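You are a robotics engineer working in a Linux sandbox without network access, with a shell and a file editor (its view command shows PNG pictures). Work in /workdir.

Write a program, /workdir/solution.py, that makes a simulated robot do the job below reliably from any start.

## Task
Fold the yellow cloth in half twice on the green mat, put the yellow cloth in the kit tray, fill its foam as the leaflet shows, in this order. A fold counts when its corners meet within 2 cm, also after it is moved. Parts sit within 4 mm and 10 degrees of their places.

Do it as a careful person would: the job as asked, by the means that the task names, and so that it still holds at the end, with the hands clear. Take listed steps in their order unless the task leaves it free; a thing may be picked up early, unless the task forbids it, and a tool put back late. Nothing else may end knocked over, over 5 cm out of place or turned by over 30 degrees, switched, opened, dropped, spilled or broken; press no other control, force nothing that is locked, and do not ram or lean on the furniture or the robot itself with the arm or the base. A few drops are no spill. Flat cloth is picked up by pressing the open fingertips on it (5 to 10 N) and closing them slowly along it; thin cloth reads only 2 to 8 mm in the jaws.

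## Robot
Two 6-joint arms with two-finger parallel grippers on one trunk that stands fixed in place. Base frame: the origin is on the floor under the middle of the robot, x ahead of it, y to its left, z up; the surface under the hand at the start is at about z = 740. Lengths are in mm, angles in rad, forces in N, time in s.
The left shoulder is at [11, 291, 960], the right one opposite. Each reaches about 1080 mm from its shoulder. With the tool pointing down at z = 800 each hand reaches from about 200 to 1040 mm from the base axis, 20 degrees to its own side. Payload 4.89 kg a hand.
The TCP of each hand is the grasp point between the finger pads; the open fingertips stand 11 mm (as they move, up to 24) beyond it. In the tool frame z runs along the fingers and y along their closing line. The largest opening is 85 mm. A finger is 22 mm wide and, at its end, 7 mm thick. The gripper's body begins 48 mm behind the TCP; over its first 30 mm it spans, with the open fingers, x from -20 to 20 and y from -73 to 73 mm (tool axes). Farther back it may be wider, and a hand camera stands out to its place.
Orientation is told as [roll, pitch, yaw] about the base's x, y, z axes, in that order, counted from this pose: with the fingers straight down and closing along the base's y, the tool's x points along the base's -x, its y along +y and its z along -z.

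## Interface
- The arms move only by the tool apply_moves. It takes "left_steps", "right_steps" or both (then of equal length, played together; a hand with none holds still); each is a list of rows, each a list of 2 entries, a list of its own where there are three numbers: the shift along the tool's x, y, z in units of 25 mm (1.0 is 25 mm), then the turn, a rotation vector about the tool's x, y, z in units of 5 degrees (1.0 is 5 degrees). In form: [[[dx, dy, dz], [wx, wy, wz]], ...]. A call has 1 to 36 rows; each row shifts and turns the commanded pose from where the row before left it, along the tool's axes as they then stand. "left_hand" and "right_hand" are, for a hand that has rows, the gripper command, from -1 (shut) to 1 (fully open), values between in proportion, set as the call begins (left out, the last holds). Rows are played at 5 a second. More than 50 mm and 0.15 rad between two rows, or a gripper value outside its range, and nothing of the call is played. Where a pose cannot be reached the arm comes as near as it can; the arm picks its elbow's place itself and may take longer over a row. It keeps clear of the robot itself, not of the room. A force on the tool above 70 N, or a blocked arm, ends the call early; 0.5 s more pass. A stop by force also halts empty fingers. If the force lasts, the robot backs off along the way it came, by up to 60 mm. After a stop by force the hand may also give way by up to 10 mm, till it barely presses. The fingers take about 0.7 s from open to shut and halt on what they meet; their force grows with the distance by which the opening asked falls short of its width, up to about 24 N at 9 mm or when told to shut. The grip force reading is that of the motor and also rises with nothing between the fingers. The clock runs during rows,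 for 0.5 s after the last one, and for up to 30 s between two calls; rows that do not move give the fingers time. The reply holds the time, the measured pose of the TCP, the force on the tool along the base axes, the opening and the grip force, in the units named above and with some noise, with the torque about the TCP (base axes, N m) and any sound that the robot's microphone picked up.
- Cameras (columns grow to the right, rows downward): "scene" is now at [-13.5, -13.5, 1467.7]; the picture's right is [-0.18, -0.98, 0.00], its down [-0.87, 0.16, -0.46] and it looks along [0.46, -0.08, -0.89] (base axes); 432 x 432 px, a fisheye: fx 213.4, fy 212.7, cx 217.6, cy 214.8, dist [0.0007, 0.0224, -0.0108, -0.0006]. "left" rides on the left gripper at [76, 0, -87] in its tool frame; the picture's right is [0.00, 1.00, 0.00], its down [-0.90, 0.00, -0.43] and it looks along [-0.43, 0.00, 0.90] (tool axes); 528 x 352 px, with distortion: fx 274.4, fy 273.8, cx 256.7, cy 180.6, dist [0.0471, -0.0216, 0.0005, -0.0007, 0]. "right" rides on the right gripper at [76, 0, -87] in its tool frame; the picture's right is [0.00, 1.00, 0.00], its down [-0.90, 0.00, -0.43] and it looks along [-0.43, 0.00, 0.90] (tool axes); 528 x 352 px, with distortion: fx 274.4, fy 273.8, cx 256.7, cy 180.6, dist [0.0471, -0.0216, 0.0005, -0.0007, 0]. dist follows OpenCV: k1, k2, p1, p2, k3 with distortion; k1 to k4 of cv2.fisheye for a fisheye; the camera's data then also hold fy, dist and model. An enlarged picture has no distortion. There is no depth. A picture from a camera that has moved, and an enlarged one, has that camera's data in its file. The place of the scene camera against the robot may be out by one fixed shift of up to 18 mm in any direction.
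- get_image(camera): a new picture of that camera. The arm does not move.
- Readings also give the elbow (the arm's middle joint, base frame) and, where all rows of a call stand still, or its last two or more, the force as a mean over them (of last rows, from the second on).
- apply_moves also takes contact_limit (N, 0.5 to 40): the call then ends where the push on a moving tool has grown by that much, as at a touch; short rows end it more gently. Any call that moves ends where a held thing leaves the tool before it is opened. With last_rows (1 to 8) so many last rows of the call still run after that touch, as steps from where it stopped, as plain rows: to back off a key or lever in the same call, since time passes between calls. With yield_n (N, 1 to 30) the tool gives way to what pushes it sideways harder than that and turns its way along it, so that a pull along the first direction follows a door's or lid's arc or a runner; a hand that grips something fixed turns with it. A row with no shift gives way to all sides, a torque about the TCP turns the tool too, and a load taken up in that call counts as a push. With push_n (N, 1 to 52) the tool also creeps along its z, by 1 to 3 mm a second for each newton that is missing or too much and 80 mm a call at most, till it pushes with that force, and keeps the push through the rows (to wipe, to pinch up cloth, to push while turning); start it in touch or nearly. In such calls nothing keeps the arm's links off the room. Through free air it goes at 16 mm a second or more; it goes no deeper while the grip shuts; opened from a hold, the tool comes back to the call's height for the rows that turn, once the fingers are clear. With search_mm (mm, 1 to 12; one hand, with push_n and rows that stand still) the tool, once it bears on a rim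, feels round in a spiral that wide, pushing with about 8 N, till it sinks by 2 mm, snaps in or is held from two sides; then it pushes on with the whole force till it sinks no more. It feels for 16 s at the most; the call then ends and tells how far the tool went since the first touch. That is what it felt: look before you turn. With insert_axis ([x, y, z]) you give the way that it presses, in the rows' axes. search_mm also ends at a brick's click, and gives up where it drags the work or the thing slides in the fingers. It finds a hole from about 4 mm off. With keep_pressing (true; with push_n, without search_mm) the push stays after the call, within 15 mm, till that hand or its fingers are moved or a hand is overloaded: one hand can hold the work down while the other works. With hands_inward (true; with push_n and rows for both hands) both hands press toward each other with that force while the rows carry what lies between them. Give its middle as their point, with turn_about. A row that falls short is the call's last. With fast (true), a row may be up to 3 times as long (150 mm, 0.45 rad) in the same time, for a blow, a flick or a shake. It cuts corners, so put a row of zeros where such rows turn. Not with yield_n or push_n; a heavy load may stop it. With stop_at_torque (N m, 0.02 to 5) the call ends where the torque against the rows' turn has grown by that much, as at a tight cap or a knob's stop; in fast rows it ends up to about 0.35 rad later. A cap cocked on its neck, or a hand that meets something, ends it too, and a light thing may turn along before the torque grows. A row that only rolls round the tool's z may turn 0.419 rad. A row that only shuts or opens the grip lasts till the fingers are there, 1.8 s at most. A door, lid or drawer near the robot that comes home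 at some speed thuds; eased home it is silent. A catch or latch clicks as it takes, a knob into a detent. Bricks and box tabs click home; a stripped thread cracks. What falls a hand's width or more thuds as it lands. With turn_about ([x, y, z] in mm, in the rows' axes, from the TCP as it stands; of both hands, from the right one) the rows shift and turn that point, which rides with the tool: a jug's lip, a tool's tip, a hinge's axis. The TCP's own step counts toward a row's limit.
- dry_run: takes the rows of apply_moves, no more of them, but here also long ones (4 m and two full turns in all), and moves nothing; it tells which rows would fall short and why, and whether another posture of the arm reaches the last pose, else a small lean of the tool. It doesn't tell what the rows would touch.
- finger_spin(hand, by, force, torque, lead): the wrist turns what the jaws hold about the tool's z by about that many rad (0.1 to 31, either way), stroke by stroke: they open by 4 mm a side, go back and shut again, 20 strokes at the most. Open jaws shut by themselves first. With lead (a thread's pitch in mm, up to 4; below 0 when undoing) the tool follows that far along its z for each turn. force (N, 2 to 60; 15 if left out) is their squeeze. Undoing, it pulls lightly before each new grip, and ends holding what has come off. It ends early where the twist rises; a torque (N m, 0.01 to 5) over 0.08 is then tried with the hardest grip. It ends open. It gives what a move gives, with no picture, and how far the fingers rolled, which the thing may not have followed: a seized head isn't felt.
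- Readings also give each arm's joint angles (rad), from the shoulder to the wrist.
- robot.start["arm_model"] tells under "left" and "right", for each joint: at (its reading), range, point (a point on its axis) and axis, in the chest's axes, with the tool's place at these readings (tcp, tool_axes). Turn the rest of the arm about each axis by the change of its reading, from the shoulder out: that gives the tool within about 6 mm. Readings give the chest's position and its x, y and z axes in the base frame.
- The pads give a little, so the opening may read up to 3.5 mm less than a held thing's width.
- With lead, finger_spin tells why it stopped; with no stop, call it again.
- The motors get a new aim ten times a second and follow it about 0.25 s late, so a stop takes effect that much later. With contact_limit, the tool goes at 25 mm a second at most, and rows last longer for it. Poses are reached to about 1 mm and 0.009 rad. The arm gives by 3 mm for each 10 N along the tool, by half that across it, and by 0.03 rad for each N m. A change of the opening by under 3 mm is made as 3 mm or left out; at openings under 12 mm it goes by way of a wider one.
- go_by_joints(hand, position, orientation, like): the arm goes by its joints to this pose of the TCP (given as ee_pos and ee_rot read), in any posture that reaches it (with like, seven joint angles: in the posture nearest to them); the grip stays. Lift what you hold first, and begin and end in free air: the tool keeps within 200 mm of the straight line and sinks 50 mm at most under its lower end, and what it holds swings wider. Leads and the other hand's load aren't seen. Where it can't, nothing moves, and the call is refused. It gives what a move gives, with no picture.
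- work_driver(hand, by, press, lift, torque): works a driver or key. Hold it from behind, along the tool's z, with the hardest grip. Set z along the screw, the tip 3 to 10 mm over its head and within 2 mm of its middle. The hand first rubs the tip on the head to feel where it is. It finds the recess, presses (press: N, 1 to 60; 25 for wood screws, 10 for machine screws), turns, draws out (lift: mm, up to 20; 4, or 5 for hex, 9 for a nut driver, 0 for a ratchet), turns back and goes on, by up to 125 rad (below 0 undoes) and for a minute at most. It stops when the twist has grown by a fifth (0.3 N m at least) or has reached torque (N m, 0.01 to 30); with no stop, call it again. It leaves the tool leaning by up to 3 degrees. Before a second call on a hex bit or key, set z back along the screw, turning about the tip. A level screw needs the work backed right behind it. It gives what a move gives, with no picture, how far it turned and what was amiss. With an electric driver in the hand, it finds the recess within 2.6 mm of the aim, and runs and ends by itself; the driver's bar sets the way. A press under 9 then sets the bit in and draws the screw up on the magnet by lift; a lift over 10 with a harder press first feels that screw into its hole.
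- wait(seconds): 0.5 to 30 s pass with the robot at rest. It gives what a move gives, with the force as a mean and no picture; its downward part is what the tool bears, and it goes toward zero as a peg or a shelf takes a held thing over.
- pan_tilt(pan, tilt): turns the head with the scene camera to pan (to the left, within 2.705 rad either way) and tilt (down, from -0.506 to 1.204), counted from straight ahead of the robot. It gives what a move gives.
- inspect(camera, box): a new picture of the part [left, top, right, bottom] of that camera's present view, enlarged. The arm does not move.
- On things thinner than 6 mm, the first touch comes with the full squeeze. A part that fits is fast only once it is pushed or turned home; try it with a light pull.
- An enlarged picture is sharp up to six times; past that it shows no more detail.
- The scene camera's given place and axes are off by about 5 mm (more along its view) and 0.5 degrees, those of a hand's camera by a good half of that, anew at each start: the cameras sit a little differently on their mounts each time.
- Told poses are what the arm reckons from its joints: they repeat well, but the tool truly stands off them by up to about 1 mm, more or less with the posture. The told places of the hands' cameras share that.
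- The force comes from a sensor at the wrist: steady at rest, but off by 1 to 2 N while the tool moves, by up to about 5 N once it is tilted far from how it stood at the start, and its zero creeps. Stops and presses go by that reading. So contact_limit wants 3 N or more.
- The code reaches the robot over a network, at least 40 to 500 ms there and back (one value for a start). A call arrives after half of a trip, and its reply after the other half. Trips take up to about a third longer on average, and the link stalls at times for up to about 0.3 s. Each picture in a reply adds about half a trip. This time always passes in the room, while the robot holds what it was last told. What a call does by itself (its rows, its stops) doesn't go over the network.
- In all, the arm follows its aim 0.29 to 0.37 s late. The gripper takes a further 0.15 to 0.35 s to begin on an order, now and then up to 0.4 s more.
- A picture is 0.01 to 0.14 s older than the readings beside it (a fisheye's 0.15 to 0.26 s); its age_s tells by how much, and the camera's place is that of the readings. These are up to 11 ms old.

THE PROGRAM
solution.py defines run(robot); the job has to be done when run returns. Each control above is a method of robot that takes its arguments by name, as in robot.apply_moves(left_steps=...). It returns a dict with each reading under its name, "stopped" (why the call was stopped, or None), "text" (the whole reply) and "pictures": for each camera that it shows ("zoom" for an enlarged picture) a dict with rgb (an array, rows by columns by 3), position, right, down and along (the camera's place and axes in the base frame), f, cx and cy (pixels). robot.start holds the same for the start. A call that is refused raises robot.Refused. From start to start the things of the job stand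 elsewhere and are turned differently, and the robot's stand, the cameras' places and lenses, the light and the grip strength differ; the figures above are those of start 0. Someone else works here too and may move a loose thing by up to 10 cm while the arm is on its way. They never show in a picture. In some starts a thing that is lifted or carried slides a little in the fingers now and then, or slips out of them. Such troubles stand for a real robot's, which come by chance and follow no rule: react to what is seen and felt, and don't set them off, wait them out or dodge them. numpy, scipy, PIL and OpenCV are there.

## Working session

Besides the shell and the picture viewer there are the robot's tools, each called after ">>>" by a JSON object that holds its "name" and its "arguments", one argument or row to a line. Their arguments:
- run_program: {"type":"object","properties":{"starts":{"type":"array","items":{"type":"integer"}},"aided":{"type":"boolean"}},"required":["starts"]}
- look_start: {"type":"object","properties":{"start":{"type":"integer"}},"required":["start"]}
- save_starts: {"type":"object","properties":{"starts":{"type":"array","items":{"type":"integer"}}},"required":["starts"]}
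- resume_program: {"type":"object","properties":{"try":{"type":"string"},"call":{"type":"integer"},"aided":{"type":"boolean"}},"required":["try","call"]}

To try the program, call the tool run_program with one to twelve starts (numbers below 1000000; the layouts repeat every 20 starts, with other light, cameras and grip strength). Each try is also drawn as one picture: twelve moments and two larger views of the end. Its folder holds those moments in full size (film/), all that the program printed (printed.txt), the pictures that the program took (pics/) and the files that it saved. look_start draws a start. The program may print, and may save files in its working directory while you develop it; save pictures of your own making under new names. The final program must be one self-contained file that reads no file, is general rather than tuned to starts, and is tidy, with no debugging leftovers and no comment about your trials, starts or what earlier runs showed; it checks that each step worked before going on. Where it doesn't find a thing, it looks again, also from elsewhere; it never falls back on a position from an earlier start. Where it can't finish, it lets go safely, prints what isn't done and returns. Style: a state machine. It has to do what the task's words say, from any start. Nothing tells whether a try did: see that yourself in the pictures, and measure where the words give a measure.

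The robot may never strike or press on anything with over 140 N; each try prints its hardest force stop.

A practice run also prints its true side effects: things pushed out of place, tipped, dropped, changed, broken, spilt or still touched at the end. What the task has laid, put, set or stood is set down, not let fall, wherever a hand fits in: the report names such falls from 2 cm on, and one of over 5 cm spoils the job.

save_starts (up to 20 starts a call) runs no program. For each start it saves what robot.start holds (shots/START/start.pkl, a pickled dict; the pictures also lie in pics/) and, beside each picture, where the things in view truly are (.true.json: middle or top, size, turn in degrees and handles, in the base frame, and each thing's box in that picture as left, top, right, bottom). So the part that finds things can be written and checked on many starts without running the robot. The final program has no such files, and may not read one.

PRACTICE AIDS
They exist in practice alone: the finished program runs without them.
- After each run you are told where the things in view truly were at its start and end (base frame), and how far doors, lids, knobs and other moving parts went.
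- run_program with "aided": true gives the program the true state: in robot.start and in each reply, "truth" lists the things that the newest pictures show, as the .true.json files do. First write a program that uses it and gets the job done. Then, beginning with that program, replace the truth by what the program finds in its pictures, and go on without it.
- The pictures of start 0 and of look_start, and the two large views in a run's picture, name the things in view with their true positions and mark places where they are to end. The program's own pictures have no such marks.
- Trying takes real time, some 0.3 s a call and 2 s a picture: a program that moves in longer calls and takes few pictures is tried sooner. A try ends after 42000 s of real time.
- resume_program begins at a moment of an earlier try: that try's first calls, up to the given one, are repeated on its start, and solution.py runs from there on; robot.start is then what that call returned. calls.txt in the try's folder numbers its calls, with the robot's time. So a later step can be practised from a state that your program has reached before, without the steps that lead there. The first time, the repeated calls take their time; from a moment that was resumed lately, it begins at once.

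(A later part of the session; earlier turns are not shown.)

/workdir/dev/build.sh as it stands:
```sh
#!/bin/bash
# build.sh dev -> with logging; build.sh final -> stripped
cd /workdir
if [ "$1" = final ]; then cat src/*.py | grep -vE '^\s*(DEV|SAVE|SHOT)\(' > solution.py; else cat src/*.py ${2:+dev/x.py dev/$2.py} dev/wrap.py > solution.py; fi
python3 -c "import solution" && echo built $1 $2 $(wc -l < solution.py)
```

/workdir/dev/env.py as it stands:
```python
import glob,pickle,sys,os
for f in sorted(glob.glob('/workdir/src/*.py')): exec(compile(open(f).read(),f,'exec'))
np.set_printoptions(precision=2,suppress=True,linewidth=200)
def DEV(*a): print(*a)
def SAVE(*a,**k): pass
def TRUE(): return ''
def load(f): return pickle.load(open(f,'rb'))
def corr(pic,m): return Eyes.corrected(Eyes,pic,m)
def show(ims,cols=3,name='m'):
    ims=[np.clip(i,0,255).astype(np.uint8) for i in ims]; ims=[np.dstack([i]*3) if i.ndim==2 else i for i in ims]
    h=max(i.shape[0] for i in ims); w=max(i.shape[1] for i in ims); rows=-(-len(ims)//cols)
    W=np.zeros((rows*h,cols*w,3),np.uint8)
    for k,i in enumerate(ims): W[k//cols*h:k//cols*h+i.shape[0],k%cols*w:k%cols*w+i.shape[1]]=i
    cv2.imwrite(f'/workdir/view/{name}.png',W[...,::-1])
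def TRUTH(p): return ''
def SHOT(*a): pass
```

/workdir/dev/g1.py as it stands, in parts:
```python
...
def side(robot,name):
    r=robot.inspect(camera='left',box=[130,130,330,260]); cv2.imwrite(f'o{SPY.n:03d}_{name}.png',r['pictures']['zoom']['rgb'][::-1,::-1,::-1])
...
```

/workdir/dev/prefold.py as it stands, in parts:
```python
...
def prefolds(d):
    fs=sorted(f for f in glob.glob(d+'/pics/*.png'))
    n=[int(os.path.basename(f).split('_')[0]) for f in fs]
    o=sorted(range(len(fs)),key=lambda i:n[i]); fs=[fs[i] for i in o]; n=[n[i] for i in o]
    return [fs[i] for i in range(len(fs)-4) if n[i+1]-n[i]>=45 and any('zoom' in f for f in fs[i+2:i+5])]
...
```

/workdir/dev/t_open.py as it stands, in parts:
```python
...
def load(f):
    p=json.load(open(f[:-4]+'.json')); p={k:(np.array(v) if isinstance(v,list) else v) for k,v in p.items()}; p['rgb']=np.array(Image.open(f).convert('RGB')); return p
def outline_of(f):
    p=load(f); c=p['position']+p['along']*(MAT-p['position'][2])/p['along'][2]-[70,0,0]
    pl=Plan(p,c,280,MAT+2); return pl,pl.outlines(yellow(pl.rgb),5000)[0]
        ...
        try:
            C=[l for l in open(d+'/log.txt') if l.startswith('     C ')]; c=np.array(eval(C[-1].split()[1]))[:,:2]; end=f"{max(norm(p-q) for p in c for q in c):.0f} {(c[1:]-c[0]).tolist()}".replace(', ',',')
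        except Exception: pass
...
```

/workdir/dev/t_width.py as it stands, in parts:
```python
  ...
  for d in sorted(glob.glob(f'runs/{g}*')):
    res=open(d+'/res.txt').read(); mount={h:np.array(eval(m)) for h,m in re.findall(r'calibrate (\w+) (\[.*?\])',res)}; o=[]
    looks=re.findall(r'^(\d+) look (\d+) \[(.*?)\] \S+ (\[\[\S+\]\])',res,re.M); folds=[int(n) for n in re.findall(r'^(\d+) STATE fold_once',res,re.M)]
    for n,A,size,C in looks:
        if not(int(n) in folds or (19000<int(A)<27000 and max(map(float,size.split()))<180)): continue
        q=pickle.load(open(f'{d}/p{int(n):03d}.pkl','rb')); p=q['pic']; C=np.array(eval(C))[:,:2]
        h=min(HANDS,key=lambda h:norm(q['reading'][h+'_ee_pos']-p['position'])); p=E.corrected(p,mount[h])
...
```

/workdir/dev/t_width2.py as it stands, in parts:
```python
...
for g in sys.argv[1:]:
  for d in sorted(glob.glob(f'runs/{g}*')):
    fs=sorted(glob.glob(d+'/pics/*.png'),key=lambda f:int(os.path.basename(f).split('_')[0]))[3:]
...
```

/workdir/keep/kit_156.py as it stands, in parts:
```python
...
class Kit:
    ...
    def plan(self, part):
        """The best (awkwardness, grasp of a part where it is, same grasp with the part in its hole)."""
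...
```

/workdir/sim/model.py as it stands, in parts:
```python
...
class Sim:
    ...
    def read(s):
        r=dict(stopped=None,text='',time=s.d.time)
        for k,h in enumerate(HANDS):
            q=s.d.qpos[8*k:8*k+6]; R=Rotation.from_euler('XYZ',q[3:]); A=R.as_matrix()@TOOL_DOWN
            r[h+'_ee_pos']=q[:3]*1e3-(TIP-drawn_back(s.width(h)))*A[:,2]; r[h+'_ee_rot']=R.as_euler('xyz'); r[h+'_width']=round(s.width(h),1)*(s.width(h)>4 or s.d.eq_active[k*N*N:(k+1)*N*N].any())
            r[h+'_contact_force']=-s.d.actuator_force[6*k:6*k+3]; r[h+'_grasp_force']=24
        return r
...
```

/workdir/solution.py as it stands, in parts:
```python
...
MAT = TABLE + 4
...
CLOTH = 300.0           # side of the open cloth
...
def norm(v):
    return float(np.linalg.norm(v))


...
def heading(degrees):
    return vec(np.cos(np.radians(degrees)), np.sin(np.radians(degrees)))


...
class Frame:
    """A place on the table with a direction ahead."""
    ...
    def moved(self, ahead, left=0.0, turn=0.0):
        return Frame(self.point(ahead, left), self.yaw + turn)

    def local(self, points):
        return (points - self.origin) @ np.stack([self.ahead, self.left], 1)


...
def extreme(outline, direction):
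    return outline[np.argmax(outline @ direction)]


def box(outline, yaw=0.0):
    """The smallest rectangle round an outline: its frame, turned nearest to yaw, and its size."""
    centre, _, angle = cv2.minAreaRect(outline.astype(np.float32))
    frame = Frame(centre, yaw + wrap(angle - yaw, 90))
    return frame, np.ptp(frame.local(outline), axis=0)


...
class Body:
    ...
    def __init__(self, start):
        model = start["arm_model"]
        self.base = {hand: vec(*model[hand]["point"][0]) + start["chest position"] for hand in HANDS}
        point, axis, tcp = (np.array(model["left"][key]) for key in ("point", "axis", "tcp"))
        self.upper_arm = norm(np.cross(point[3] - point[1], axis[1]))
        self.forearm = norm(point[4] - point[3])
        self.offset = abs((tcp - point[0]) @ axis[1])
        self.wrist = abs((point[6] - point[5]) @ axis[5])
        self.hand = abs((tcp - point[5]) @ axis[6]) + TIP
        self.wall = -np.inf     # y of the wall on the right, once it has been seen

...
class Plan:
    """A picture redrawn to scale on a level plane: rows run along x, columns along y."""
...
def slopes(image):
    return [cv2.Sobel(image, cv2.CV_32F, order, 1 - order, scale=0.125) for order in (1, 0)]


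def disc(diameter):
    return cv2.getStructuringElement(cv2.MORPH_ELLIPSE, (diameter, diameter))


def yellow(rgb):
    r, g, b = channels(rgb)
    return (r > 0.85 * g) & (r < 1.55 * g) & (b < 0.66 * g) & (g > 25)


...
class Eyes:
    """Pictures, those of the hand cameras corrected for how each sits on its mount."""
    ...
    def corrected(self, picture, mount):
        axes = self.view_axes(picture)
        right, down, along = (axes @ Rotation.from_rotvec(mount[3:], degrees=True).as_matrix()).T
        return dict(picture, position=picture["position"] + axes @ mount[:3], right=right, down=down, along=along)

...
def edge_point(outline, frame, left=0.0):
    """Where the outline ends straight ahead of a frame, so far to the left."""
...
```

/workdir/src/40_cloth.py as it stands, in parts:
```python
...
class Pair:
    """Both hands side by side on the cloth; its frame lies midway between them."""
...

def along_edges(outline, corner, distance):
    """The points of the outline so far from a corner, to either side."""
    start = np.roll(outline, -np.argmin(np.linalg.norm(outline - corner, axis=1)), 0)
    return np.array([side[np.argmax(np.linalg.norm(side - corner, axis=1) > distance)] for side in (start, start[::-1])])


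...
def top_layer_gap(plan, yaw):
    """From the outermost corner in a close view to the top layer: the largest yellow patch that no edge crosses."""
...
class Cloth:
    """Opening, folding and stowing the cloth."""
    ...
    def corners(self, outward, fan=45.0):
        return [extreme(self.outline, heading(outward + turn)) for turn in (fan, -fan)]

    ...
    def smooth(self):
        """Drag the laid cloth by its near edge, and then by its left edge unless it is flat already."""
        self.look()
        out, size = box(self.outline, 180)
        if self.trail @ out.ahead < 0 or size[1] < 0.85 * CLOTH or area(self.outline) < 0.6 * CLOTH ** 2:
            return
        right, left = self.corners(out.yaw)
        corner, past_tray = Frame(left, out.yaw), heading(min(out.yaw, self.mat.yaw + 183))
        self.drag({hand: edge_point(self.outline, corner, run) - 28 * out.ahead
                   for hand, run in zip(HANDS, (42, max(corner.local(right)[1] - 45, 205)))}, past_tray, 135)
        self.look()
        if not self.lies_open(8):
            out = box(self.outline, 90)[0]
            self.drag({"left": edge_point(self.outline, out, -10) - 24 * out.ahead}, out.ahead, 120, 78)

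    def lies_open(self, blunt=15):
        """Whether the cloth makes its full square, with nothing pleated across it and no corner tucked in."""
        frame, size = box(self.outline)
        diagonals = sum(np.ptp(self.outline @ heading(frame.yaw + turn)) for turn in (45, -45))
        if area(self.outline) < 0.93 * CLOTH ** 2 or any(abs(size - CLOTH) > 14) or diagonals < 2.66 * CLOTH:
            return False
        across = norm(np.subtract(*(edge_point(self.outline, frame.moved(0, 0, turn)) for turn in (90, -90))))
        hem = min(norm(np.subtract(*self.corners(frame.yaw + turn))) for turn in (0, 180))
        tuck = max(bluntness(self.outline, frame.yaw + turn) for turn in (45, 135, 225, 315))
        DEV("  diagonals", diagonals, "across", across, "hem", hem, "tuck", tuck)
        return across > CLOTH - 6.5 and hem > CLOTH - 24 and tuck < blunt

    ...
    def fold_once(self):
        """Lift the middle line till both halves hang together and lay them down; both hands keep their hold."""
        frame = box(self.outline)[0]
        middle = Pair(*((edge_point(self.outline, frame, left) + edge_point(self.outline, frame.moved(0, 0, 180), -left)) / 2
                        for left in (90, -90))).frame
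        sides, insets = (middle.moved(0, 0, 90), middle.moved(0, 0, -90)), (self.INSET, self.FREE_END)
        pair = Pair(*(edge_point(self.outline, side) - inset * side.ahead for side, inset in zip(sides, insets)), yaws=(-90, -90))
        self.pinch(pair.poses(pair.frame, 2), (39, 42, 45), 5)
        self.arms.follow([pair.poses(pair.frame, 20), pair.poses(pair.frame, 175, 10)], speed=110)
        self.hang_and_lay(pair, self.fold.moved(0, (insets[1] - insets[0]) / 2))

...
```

View /workdir/view/m.png

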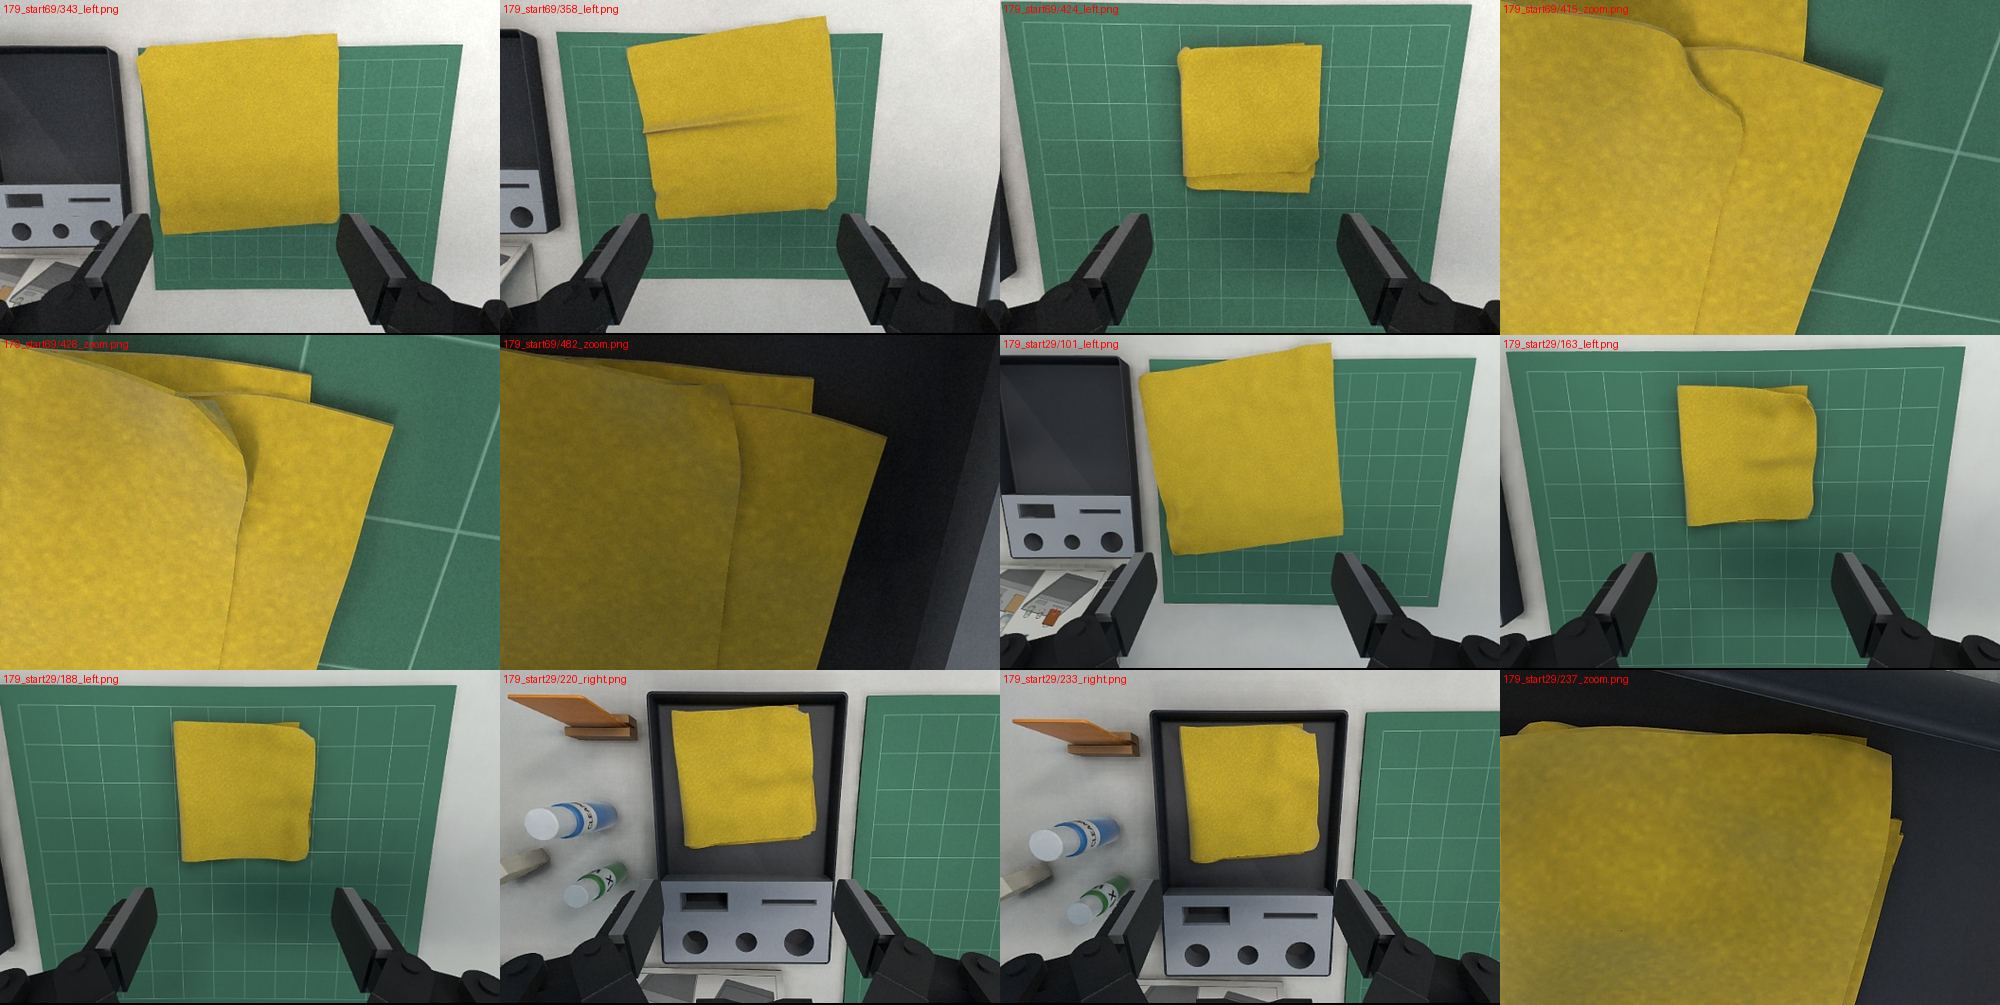

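```bash
cd /workdir; for d in runs/15[38]_* runs/17[69]_*; do echo -n "${d:5:3}_${d##*start}:$(grep ' met ' $d/res.txt | tail -1 | awk '{print $3}' | tr -d '[,')/$(grep ' hangs ' $d/res.txt | tail -2 | awk '{print $3 $4}' | tr -d '[]\n ') "; done; echo; cat dev/t_gap3.py | head -60
```

```text
153_1:4.1/3.7,2.73.7,2.0 153_12:4.1/4.1,2.03.6,2.0 153_16:3.7/3.7,1.93.1,1.9 153_17:4.0/4.3,1.93.6,2.4 153_18:4.5/3.2,1.93.5,7.7 153_19:4.4/3.5,2.03.5,2.4 153_2:4.3/4.1,1.93.6,2.9 153_3:4.1/3.6,1.93.6,1.9 153_6:4.0/3.6,2.03.6,2.0 153_7:4.7/3.6,2.34.4,2.3 153_8:4.0/4.3,1.93.7,9.6 153_9:4.1/4.1,1.93.6,1.9 158_40:4.0/3.6,2.33.6,2.0 158_41:3.9/3.5,2.03.5,3.1 158_44:3.6/3.6,2.13.3,2.7 158_45:4.9/3.4,1.93.0,1.9 158_48:4.4/4.8,2.03.6,2.7 158_50:5.0/3.6,2.03.6,2.0 158_51:4.0/4.0,2.53.5,2.8 158_53:4.3/3.5,1.93.5,1.9 158_54:4.8/3.2,2.03.6,2.0 158_55:3.9/3.6,2.03.6,2.5 158_57:4.4/3.2,2.03.6,2.0 158_59:4.2/3.4,1.93.4,1.9 176_20:3.5/3.5,2.03.1,2.0 176_21:4.5/4.5,2.03.1,2.5 176_23:4.8/3.5,2.03.5,2.9 176_24:3.6/3.3,2.13.6,2.1 176_26:8.5/3.9,2.33.7,2.1 176_27:3.6/3.6,2.03.6,3.2 176_28:4.3/4.0,1.93.1,1.9 176_31:4.0/3.6,2.33.6,2.0 176_34:3.5/3.5,1.93.2,1.9 176_37:4.0/4.0,2.03.2,2.4 176_38:4.0/4.0,2.43.5,1.9 176_39:4.0/3.6,2.03.2,2.0 179_22:4.0/4.4,2.03.6,2.0 179_29:4.9/4.3,2.03.5,2.0 179_62:4.9/3.5,1.93.5,1.9 179_65:4.0/3.5,2.03.2,2.0 179_66:3.5/3.2,2.43.5,1.9 179_68:4.0/3.6,2.03.3,2.0 179_69:4.1/3.7,2.23.7,3.0 179_70:4.8/3.6,2.43.6,2.0 179_72:5.3/4.0,2.03.5,2.9 179_73:4.1/4.1,2.43.5,2.7 179_75:4.0/4.0,2.03.6,2.0 179_76:4.0/4.4,2.13.6,2.9 
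exec(open('/workdir/dev/env.py').read())
D=[]
for f in sorted(sum((glob.glob(f'runs/{r}_*/o*gap.png') for r in sys.argv[1:]),[])):
    d=load(f.replace('/o','/p').replace('_gap.png','.pkl')); C=np.array(d['truth']['yellow cloth']['own_corners'])
    c=extreme(C[:,:2],heading(55)); p=Plan(d['pic'],c-23,42,MAT+3,0.2)
    D.append((f[5:-8].replace('start',''),p,C))
pickle.dump([(n,p.rgb.astype(np.float16),p.seen,p.origin,C) for n,p,C in D],open('data/gaps.pkl','wb')); print(len(D))
```

```bash
cd /workdir && cat > dev/t_gap5.py <<'EOF'
import sys,glob,re,pickle,numpy as np
sys.path[:0]=['/workdir']
from solution import *
D=[]
for d in sorted(glob.glob('runs/1[67]*')):
    try: log=open(d+'/log.txt').read()
    except Exception: continue
    for n in re.findall(r'^(\d+) t=.*corner_gap>close_up inspect',log,re.M):
        q=pickle.load(open(f'{d}/p{int(n):03d}.pkl','rb')); C=np.array(q['truth']['yellow cloth']['own_corners']); p=q['pic']
        mid=p['position']+p['along']*(MAT+3-p['position'][2])/p['along'][2]
        pl=Plan(p,mid,42,MAT+3,0.2); D.append((d[5:].replace('start','')+'/'+n,pl.rgb.astype(np.float16),pl.seen,pl.origin,C))
pickle.dump(D,open('data/gaps5.pkl','wb')); print(len(D))
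EOF
python3 dev/t_gap5.py; cat > dev/t_gap6.py <<'EOF'
import sys,pickle,numpy as np
sys.path[:0]=['/workdir']
from solution import *
D=[]
for n,rgb,seen,origin,C in pickle.load(open('data/gaps5.pkl','rb')):
    p=Plan.__new__(Plan); p.rgb,p.seen,p.origin,p.step=rgb.astype(np.float32),seen,origin,0.2; D.append((n,p,C))
def measure(plan,k,sx=6,sy=1.5,line=False,yaw=0):
    cloth = yellow(plan.rgb) & plan.seen
    outlines = plan.outlines(cloth, 400)
    grey = np.log(plan.rgb[..., :2].sum(2) + 20)
    any_edge = np.hypot(*slopes(cv2.GaussianBlur(grey, (0, 0), 2)))
    side_edge = np.abs(slopes(cv2.GaussianBlur(grey, (0, 0), 1.5, sigmaY=6))[0])
    hem=slopes(cv2.GaussianBlur(grey, (0, 0), sx, sigmaY=sy))[1]
    if line: hem=slopes(hem)[1]
    hem=np.abs(hem)
    smooth = cloth & (any_edge < 3.5 * np.median(any_edge[cloth])) & (side_edge < 5 * np.median(side_edge[cloth])) & (hem<k*np.median(hem[cloth]))
    m=cv2.morphologyEx(np.uint8(smooth), cv2.MORPH_OPEN, disc(31)); tops = plan.outlines(m, 200)
    corner = Frame(extreme(outlines[0], heading(yaw + 60)), yaw)
    return (np.linalg.norm(corner.local(tops[0]) * (1.2, 1), axis=1).min() - 1.5 if tops else 99),smooth
if __name__=='__main__':
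    V=[(99,),(5,),(4,),(5,6,1.2,True),(4.5,8,1.2,True),(6,6,1.0,True)]
    R=[]
    for n,p,C in D:
        top=C[1 if C[1,2]>=C[0,2] else 0]; out=extreme(C[:,:2],heading(60))
        r=[norm(top[:2]-out),max(norm(a[:2]-b[:2]) for a in C for b in C)]+[measure(p,*v)[0] for v in V]; R.append(r)
        if np.ptp(r[2:])>3 or abs(r[0]-r[2])>7: print(n,*np.round(r).astype(int),(C[1:]-C[0]).astype(int).tolist())
    R=np.array(R); e=R[:,2:]-R[:,:1]; print(len(R),e.mean(0).round(1),e.std(0).round(1))
EOF
python3 dev/t_gap6.py | sed 's/, /,/g'
```

```text
108
162_44/34 28 28 0 0 0 0 0 0 [[-6,-27,5],[0,-3,2],[2,-3,1]]
165_44/36 17 17 0 0 0 0 0 0 [[-8,-15,11],[-3,1,2],[-3,1,0]]
173_51/25 12 12 0 0 0 3 3 0 [[3,-10,6],[0,-2,3],[-1,1,2]]
174_44/25 16 16 0 2 3 2 3 0 [[-13,-8,5],[-3,5,2],[-3,5,0]]
175_54/25 13 13 0 0 0 2 2 0 [[2,-4,3],[-2,8,1],[-2,6,0]]
176_20/156 10 12 0 0 0 0 0 0 [[1,-10,13],[2,-12,12],[-1,0,2]]
176_20/207 12 12 0 0 0 0 0 0 [[1,-5,4],[1,7,4],[-3,6,0]]
176_21/165 7 7 0 0 3 3 3 2 [[2,-7,5],[1,-1,2],[2,-2,1]]
176_21/215 8 10 0 0 0 0 0 0 [[1,2,4],[0,10,0],[-1,6,0]]
176_23/230 17 17 0 0 0 0 0 0 [[0,-17,7],[3,-17,4],[0,-3,2]]
176_23/281 14 14 0 0 5 0 0 0 [[2,-6,2],[-1,8,1],[-4,4,0]]
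176_23/293 9 9 0 0 0 0 0 0 [[1,-1,2],[-2,8,1],[-4,3,0]]
176_24/258 10 10 0 0 0 0 1 0 [[2,-10,5],[0,-4,5],[0,-3,2]]
176_24/270 8 8 0 0 5 2 4 1 [[4,-4,2],[0,3,3],[0,-3,2]]
176_24/308 15 15 0 0 0 0 0 0 [[4,-5,3],[-1,9,3],[0,0,2]]
176_24/320 11 11 0 0 0 0 0 0 [[4,0,2],[-2,9,2],[0,0,2]]
176_26/206 15 16 0 0 0 0 0 0 [[-3,-15,7],[-3,-15,4],[-2,1,1]]
176_26/256 9 9 1 1 1 1 1 1 [[-1,0,7],[2,8,2],[-3,8,0]]
176_26/268 7 8 0 0 0 0 3 0 [[-5,4,4],[1,8,1],[-3,7,0]]
176_27/262 14 14 1 1 1 1 1 1 [[3,-11,0],[-1,2,2],[2,0,2]]
176_27/274 12 14 1 1 1 1 1 1 [[3,-11,0],[-1,2,2],[1,1,2]]
176_28/201 5 11 0 2 4 2 3 0 [[1,7,5],[-2,11,3],[0,6,0]]
176_31/157 13 13 0 0 0 0 0 0 [[0,-13,9],[1,-10,3],[4,-5,1]]
176_31/169 6 7 0 0 1 0 6 0 [[1,-7,5],[2,-1,1],[4,-4,1]]
176_31/207 12 12 0 0 3 0 0 0 [[0,-6,5],[2,6,1],[-1,3,0]]
176_31/219 7 7 0 0 0 0 0 0 [[-3,1,4],[1,7,1],[-2,4,0]]
176_34/145 11 11 0 0 1 0 0 0 [[-1,-11,4],[-4,0,2],[-1,-2,2]]
176_34/194 11 11 0 2 2 2 3 2 [[-1,-2,2],[-3,9,2],[-4,5,0]]
176_34/206 9 10 0 0 0 0 0 0 [[-1,1,2],[-5,9,1],[-4,5,0]]
176_37/191 13 13 0 0 0 0 0 0 [[0,-3,3],[-5,9,3],[-4,4,1]]
176_37/203 9 10 0 0 0 0 0 0 [[-1,1,3],[-5,9,2],[-5,5,1]]
176_38/160 8 8 0 0 0 4 5 0 [[0,-6,3],[-5,-2,3],[-1,2,1]]
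176_38/211 9 9 0 0 5 2 2 1 [[2,-1,2],[0,4,1],[-3,6,0]]
176_39/229 14 14 0 0 0 1 4 0 [[9,-10,1],[2,2,2],[5,0,2]]
176_39/267 9 11 0 0 0 0 0 0 [[6,-2,4],[4,7,3],[0,7,1]]
176_39/279 14 16 1 1 1 1 1 1 [[14,-3,2],[6,8,2],[1,7,1]]
178_69/57 12 20 0 0 0 0 2 0 [[9,11,0],[1,20,1],[0,1,1]]
178_69/69 10 28 0 0 3 0 2 0 [[14,21,0],[6,27,2],[0,2,1]]
179_22/239 14 14 0 0 0 0 0 0 [[1,-9,3],[-4,4,3],[2,0,2]]
179_22/251 6 8 0 0 3 2 3 0 [[0,1,2],[-4,6,2],[2,0,2]]
179_22/289 8 9 0 0 0 0 2 0 [[3,0,4],[3,8,2],[-1,6,1]]
179_22/301 3 8 0 2 3 2 3 2 [[3,5,4],[2,8,1],[-1,6,0]]
179_62/306 11 12 0 0 2 0 0 0 [[6,1,4],[3,12,0],[-4,5,0]]
179_62/318 6 11 0 0 0 0 3 0 [[4,6,2],[1,11,0],[-4,5,0]]
179_65/145 9 13 0 0 0 0 0 0 [[-1,-9,8],[-1,-12,2],[-3,1,1]]
179_65/194 5 7 0 0 4 3 4 0 [[0,2,9],[0,4,1],[-3,6,0]]
179_66/207 16 16 0 0 0 0 0 0 [[1,-16,3],[1,-8,3],[0,-3,2]]
179_66/219 8 8 0 0 0 0 0 0 [[2,-8,3],[0,-1,3],[0,-3,1]]
179_66/257 17 17 0 0 0 0 0 0 [[0,-8,4],[-1,9,2],[-2,5,0]]
179_66/269 9 9 0 0 0 0 0 0 [[1,1,2],[-2,9,2],[-3,6,0]]
179_68/221 18 18 0 0 1 3 3 1 [[6,-17,6],[-7,-7,5],[2,-3,1]]
179_68/233 12 12 0 0 2 4 5 4 [[6,-10,3],[-3,-2,3],[2,-2,1]]
179_68/245 14 14 0 0 2 6 6 0 [[6,-8,2],[-2,3,0],[2,-2,0]]
179_68/546 1 9 1 1 4 1 5 1 [[3,-9,-2],[1,-8,-3],[1,0,1]]
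179_69/368 30 41 0 29 29 29 29 29 [[-22,-8,5],[18,0,6],[0,12,0]]
179_69/380 35 35 0 29 29 29 29 29 [[-17,9,6],[18,9,4],[1,15,0]]
179_69/432 33 33 0 30 30 30 30 30 [[-20,19,3],[12,13,7],[-3,21,0]]
179_70/148 14 17 0 0 0 0 0 0 [[-1,-14,3],[6,-16,2],[-2,-5,2]]
179_70/201 13 13 0 0 0 0 0 0 [[5,-11,3],[3,2,3],[-2,0,2]]
179_72/151 12 12 0 0 0 0 0 0 [[-1,-11,8],[-6,-1,7],[-1,1,1]]
179_72/163 6 6 0 0 0 0 5 0 [[-1,-4,7],[-5,0,7],[-1,2,1]]
179_72/201 9 9 0 1 2 2 2 0 [[0,-3,8],[-4,5,8],[-2,6,0]]
179_73/213 10 10 0 0 0 0 0 0 [[-1,-10,6],[0,-5,2],[-2,-1,2]]
179_73/225 7 7 0 0 0 0 3 0 [[-3,-6,5],[2,-2,2],[-1,0,1]]
179_73/262 7 8 0 0 0 0 0 0 [[0,1,4],[-1,8,1],[-1,5,0]]
179_75/151 10 10 1 1 1 1 1 1 [[-4,-9,4],[-3,-10,3],[0,-5,2]]
179_75/163 4 5 0 4 4 4 4 4 [[-1,-4,4],[-3,-4,3],[0,-4,2]]
179_75/201 9 9 0 0 0 0 0 0 [[0,-2,3],[-3,7,2],[-3,3,1]]
179_76/152 17 17 0 0 0 2 3 0 [[1,-17,2],[-6,-2,10],[-4,-2,6]]
179_76/164 9 11 0 0 0 0 0 0 [[2,-9,1],[-4,0,5],[-3,-2,3]]
179_76/204 13 13 0 2 3 2 2 0 [[1,-7,5],[-4,5,8],[-5,5,4]]
179_76/216 10 10 0 0 0 2 3 0 [[0,-4,6],[-4,5,8],[-5,4,4]]
108 [-9.2 -8.2 -7.7 -7.7 -7.2 -8.2] [6.2 4.9 5.  4.9 5.1 4.9]
```

```bash
cd /workdir && python3 - <<'EOF'
s=open('dev/t_gap5.py').read()
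s=s.replace("mid=p['position']+p['along']*(MAT+3-p['position'][2])/p['along'][2]","h,w=p['rgb'].shape[:2]; ray=p['along']+p['right']*(w/2-p['cx'])/p['f']+p['down']*(h/2-p['cy'])/p['f']; mid=p['position']+ray*(MAT+3-p['position'][2])/ray[2]")
open('dev/t_gap5.py','w').write(s)
EOF
python3 dev/t_gap5.py; python3 dev/t_gap6.py | sed 's/, /,/g' | tail -40
```

```text
108
162_44/34 28 28 16 16 17 16 16 16 [[-6,-27,5],[0,-3,2],[2,-3,1]]
165_44/36 17 17 10 11 14 11 11 10 [[-8,-15,11],[-3,1,2],[-3,1,0]]
176_20/156 10 12 20 20 22 21 21 20 [[1,-10,13],[2,-12,12],[-1,0,2]]
176_20/207 12 12 2 3 12 2 3 2 [[1,-5,4],[1,7,4],[-3,6,0]]
176_20/219 6 7 5 7 9 5 5 5 [[1,1,4],[-1,7,2],[-2,6,0]]
176_21/227 3 9 6 6 8 9 11 8 [[-2,7,4],[0,9,0],[-1,7,0]]
176_27/262 14 14 1 1 1 1 1 1 [[3,-11,0],[-1,2,2],[2,0,2]]
176_27/274 12 14 1 1 1 1 1 1 [[3,-11,0],[-1,2,2],[1,1,2]]
176_38/160 8 8 9 10 10 12 12 10 [[0,-6,3],[-5,-2,3],[-1,2,1]]
176_39/217 4 19 12 12 12 12 12 12 [[10,-16,-1],[1,-1,3],[4,0,2]]
176_39/229 14 14 6 6 7 6 6 6 [[9,-10,1],[2,2,2],[5,0,2]]
176_39/267 9 11 1 2 4 2 2 2 [[6,-2,4],[4,7,3],[0,7,1]]
176_39/279 14 16 1 1 10 8 8 8 [[14,-3,2],[6,8,2],[1,7,1]]
178_69/69 10 28 2 3 3 3 3 3 [[14,21,0],[6,27,2],[0,2,1]]
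179_22/301 3 8 3 4 7 5 5 5 [[3,5,4],[2,8,1],[-1,6,0]]
179_62/306 11 12 2 2 2 2 2 2 [[6,1,4],[3,12,0],[-4,5,0]]
179_65/157 3 4 4 5 8 5 6 4 [[-1,0,4],[-1,0,2],[-3,2,1]]
179_68/534 0 9 7 8 8 9 9 8 [[4,-8,-3],[2,-6,-4],[2,-5,1]]
179_68/599 0 12 4 4 9 5 5 4 [[0,-6,-1],[1,-12,-1],[2,-3,1]]
179_69/368 30 41 11 11 11 27 27 11 [[-22,-8,5],[18,0,6],[0,12,0]]
179_69/380 35 35 1 35 35 35 35 35 [[-17,9,6],[18,9,4],[1,15,0]]
179_69/420 35 35 6 28 29 28 29 28 [[-22,12,5],[13,13,8],[-2,21,0]]
179_69/432 33 33 7 19 19 19 19 19 [[-20,19,3],[12,13,7],[-3,21,0]]
179_72/163 6 6 9 9 11 12 13 10 [[-1,-4,7],[-5,0,7],[-1,2,1]]
179_75/213 7 7 7 7 11 8 8 7 [[0,0,2],[-3,6,2],[-3,3,1]]
108 [-1.6 -0.6  0.2 -0.3 -0.1 -0.7] [6.5 4.8 4.8 4.5 4.6 4.7]
```

```bash
cd /workdir && cat > dev/t_len.py <<'EOF'
import sys,glob,re,pickle,numpy as np
sys.path[:0]=['/workdir']
from solution import *
E=Eyes(None,None); R=[]
for g in sys.argv[1:]:
  for d in sorted(glob.glob(f'runs/{g}*')):
    res=open(d+'/res.txt').read(); mount={h:np.array(eval(m)) for h,m in re.findall(r'calibrate (\w+) (\[.*?\])',res)}
    for m in re.finditer(r'^(\d+) STATE fold_once',res,re.M):
        n=int(m.group(1)); laid=re.findall(r' laid (\S+)',res[m.end():])[:2]
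        if len(laid)<2: continue
        C,C2=(np.array(eval(x)) for x in laid)
        q=pickle.load(open(f'{d}/p{n:03d}.pkl','rb')); p=E.corrected(q['pic'],mount['left'])
        pl=Plan(p,q['truth']['yellow cloth']['centre'],260,MAT+2); o=pl.outlines(yellow(pl.rgb),5000)[0]; fr,sz=box(o)
        L=[round(norm(edge_point(o,fr,v)-edge_point(o,fr.moved(0,0,180),-v))) for v in (-120,120)]
        R.append((L[0],L[1],round(norm(extreme(o,heading(fr.yaw-45))-extreme(o,heading(fr.yaw-135)))),int(C[1,0]-C[2,0]),int(C2[1,0]-C2[2,0]),d[5:].replace('start','')))
print(*sorted(R),sep=' ')
EOF
python3 dev/t_len.py 153 158 176 179 | sed "s/, /,/g; s/'//g"
```

```text
(273,291,267,0,1,158_45) (275,295,270,-4,-3,176_31) (276,296,268,-41,-40,179_69) (277,292,270,1,4,179_72) (278,293,270,0,0,153_8) (278,294,266,-1,-6,158_40) (280,293,271,6,8,179_76) (283,292,271,-2,0,179_75) (283,294,276,-9,-4,158_48) (285,290,277,-2,3,176_34) (285,295,279,2,2,176_38) (285,299,280,-11,-5,153_19) (286,293,279,3,4,153_2) (286,294,278,-2,2,179_22) (286,295,277,-2,7,176_27) (286,296,274,-4,-3,179_73) (286,297,272,3,5,153_3) (287,292,286,1,3,153_12) (287,293,280,11,12,179_68) (287,293,282,0,9,153_9) (287,294,278,-1,-4,153_1) (287,294,280,-2,0,153_18) (288,292,275,-11,-4,158_57) (289,290,283,2,-2,179_62) (289,292,286,-5,-2,176_20) (289,294,280,-15,-5,153_19) (289,295,283,2,3,158_55) (289,296,277,-1,-2,158_41) (289,299,281,-7,1,153_17) (290,292,284,-3,-4,176_26) (290,294,274,-9,-2,153_6) (290,294,281,0,2,153_16) (290,295,284,-4,-7,179_70) (291,294,286,4,-1,179_65) (291,297,284,-2,-2,176_39) (292,291,278,-11,-4,158_50) (292,294,291,-5,-4,153_7) (293,291,270,-2,-4,176_23) (293,294,293,-4,-11,158_44) (293,295,289,-2,-2,158_51) (293,297,285,5,2,179_29) (294,292,289,-3,-3,176_21) (295,298,278,-4,-5,158_59) (296,294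,290,2,4,176_37) (296,295,292,-9,-1,179_66) (297,293,293,0,2,179_68) (297,298,294,-3,-2,153_1) (298,294,290,2,3,158_54) (298,297,294,2,2,176_24) (298,299,290,-1,3,153_8) (298,300,292,-3,1,158_53) (300,300,291,3,5,176_28)
```

```bash
cd /workdir && python3 - <<'EOF'
import re
def sub(a,b,f='src/40_cloth.py'):
    s=open(f).read(); assert s.count(a)==1,(f,a,s.count(a)); open(f,'w').write(s.replace(a,b))
sub('''def along_edges(''','''def chord(outline, frame, left=0.0):
    """Where the outline ends ahead of a frame and behind it, so far to the left."""
    return edge_point(outline, frame, left), edge_point(outline, frame.moved(0, 0, 180), -left)


def along_edges(''')
sub('''        across = norm(np.subtract(*(edge_point(self.outline, frame.moved(0, 0, turn)) for turn in (90, -90))))
        hem = min(norm(np.subtract(*self.corners(frame.yaw + turn))) for turn in (0, 180))
''','''        across, *spans = (norm(np.subtract(*chord(self.outline, frame.moved(0, 0, turn), left)))
                          for turn, left in product((90, 0), (0, 120, -120)))
''')
sub('''"hem", hem, "tuck"''','''"spans", np.round(spans), "tuck"''')
sub('hem > CLOTH - 24 and','min(spans) > CLOTH - 21 and')
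sub("with nothing pleated across it and no corner tucked in","with no pleat in it and no corner tucked in")
sub('''        any_edge = np.hypot(*slopes(cv2.GaussianBlur(grey, (0, 0), 2)))
        side_edge = np.abs(slopes(cv2.GaussianBlur(grey, (0, 0), 1.5, sigmaY=6))[0])
        smooth = cloth & (any_edge < 3.5 * np.median(any_edge[cloth])) & (side_edge < 5 * np.median(side_edge[cloth]))
        tops = plan.outlines(cv2.morphologyEx(np.uint8(smooth), cv2.MORPH_OPEN, disc(31)), 200)
''','''        any_edge = np.hypot(*slopes(cv2.GaussianBlur(grey, (0, 0), 2)))
        side_edge = np.abs(slopes(cv2.GaussianBlur(grey, (0, 0), 1.5, sigmaY=6))[0])
        hem_line = np.abs(cv2.Sobel(cv2.GaussianBlur(grey, (0, 0), 6, sigmaY=1.2), cv2.CV_32F, 0, 2, ksize=5))
        smooth = [edge < times * np.median(edge[cloth]) for edge, times in ((any_edge, 3.5), (side_edge, 5), (hem_line, 5))]
        tops = plan.outlines(cv2.morphologyEx(np.uint8(cloth & np.all(smooth, 0)), cv2.MORPH_OPEN, disc(31)), 200)
''')
sub('''        middle = Pair(*((edge_point(self.outline, frame, left) + edge_point(self.outline, frame.moved(0, 0, 180), -left)) / 2
                        for left in (90, -90))).frame
        sides, insets = (middle.moved(0, 0, 90), middle.moved(0, 0, -90)), (self.INSET, self.FREE_END)
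        pair = Pair(*(edge_point(self.outline, side) - inset * side.ahead for side, inset in zip(sides, insets)), yaws=(-90, -90))
''','''        middle = Pair(*(np.mean(chord(self.outline, frame, left), 0) for left in (90, -90))).frame
        left, right = chord(self.outline, middle.moved(0, 0, 90))
        curled = (CLOTH - norm(left - right)) / 2       # under the right edge
        pair = Pair(left - self.INSET * middle.left, right + (self.FREE_END - curled) * middle.left, yaws=(-90, -90))
''')
sub('self.fold.moved(0, (insets[1] - insets[0]) / 2))','self.fold.moved(0, CLOTH / 2 - self.INSET - pair.half))')
EOF
python3 - <<'EOF'
f='/workdir/src/40_cloth.py'; s=open(f).read()
s=s.replace('if not self.lies_open(8):','if not self.lies_open():').replace('def lies_open(self, blunt=15):','def lies_open(self):').replace('and tuck < blunt','and tuck < 15')
open(f,'w').write(s)
EOF
bash dev/build.sh final; python3 dev/unused.py; grep -n "def lies_open" -A12 solution.py; grep -n "def fold_once(self):" -A11 solution.py | head -13
python3 - <<'EOF'
import sys; sys.path[:0]=['/workdir/dev','/workdir']
from t_gap6 import *
print([(n,round(top_layer_gap(p,0))) for n,p,C in D if n.startswith('179_69') or n.startswith('179_75')])
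from t_open import outline_of,prefolds,glob
c=Cloth(None,None,Frame((700,100),0))
for d in sorted(glob.glob('runs/177*')):
    for f in prefolds(d): c.outline=outline_of(f)[1]; print(d[-2:],c.lies_open(),end='; ')
EOF
```

```text
built final 1613
unused def release 1540
unused def fill 1569
unused def check 1574
leftover? 766 if not self.lies_open():
leftover? 770 def lies_open(self):
leftover? 1545 if self.cloth.lies_open():
longest 144
770:    def lies_open(self):
771-        """Whether the cloth makes its full square, with no pleat in it and no corner tucked in."""
772-        frame, size = box(self.outline)
773-        diagonals = sum(np.ptp(self.outline @ heading(frame.yaw + turn)) for turn in (45, -45))
774-        if area(self.outline) < 0.93 * CLOTH ** 2 or any(abs(size - CLOTH) > 14) or diagonals < 2.66 * CLOTH:
775-            return False
776-        across, *spans = (norm(np.subtract(*chord(self.outline, frame.moved(0, 0, turn), left)))
777-                          for turn, left in product((90, 0), (0, 120, -120)))
778-        tuck = max(bluntness(self.outline, frame.yaw + turn) for turn in (45, 135, 225, 315))
779-        return across > CLOTH - 6.5 and min(spans) > CLOTH - 21 and tuck < 15
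780-
781-    def lift_plans(self, corners):
782-        """Ways to take two corners and hang the cloth over the mat: (grips, pair, direction to lay it, path)."""
835:    def fold_once(self):
836-        """Lift the middle line till both halves hang together and lay them down; both hands keep their hold."""
837-        frame = box(self.outline)[0]
838-        middle = Pair(*(np.mean(chord(self.outline, frame, left), 0) for left in (90, -90))).frame
839-        left, right = chord(self.outline, middle.moved(0, 0, 90))
840-        curled = (CLOTH - norm(left - right)) / 2       # under the right edge
841-        pair = Pair(left - self.INSET * middle.left, right + (self.FREE_END - curled) * middle.left, yaws=(-90, -90))
842-        self.pinch(pair.poses(pair.frame, 2), (39, 42, 45), 5)
843-        self.arms.follow([pair.poses(pair.frame, 20), pair.poses(pair.frame, 175, 10)], speed=110)
844-        self.hang_and_lay(pair, self.fold.moved(0, CLOTH / 2 - self.INSET - pair.half))
845-
846-    def on_fold(self, hand, ahead, left, height, lean=45.0, aside=0.0, turn=0.0):
--
[('179_69/368', 27), ('179_69/380', 35), ('179_69/420', 28), ('179_69/432', 19), ('179_75/151', 14), ('179_75/163', 6), ('179_75/201', 9), ('179_75/213', 8)]
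60 True; 61 True; 62 False; 63 True; 64 True; 65 False; 66 True; 67 True; 68 True; 69 False; 69 False; 
```

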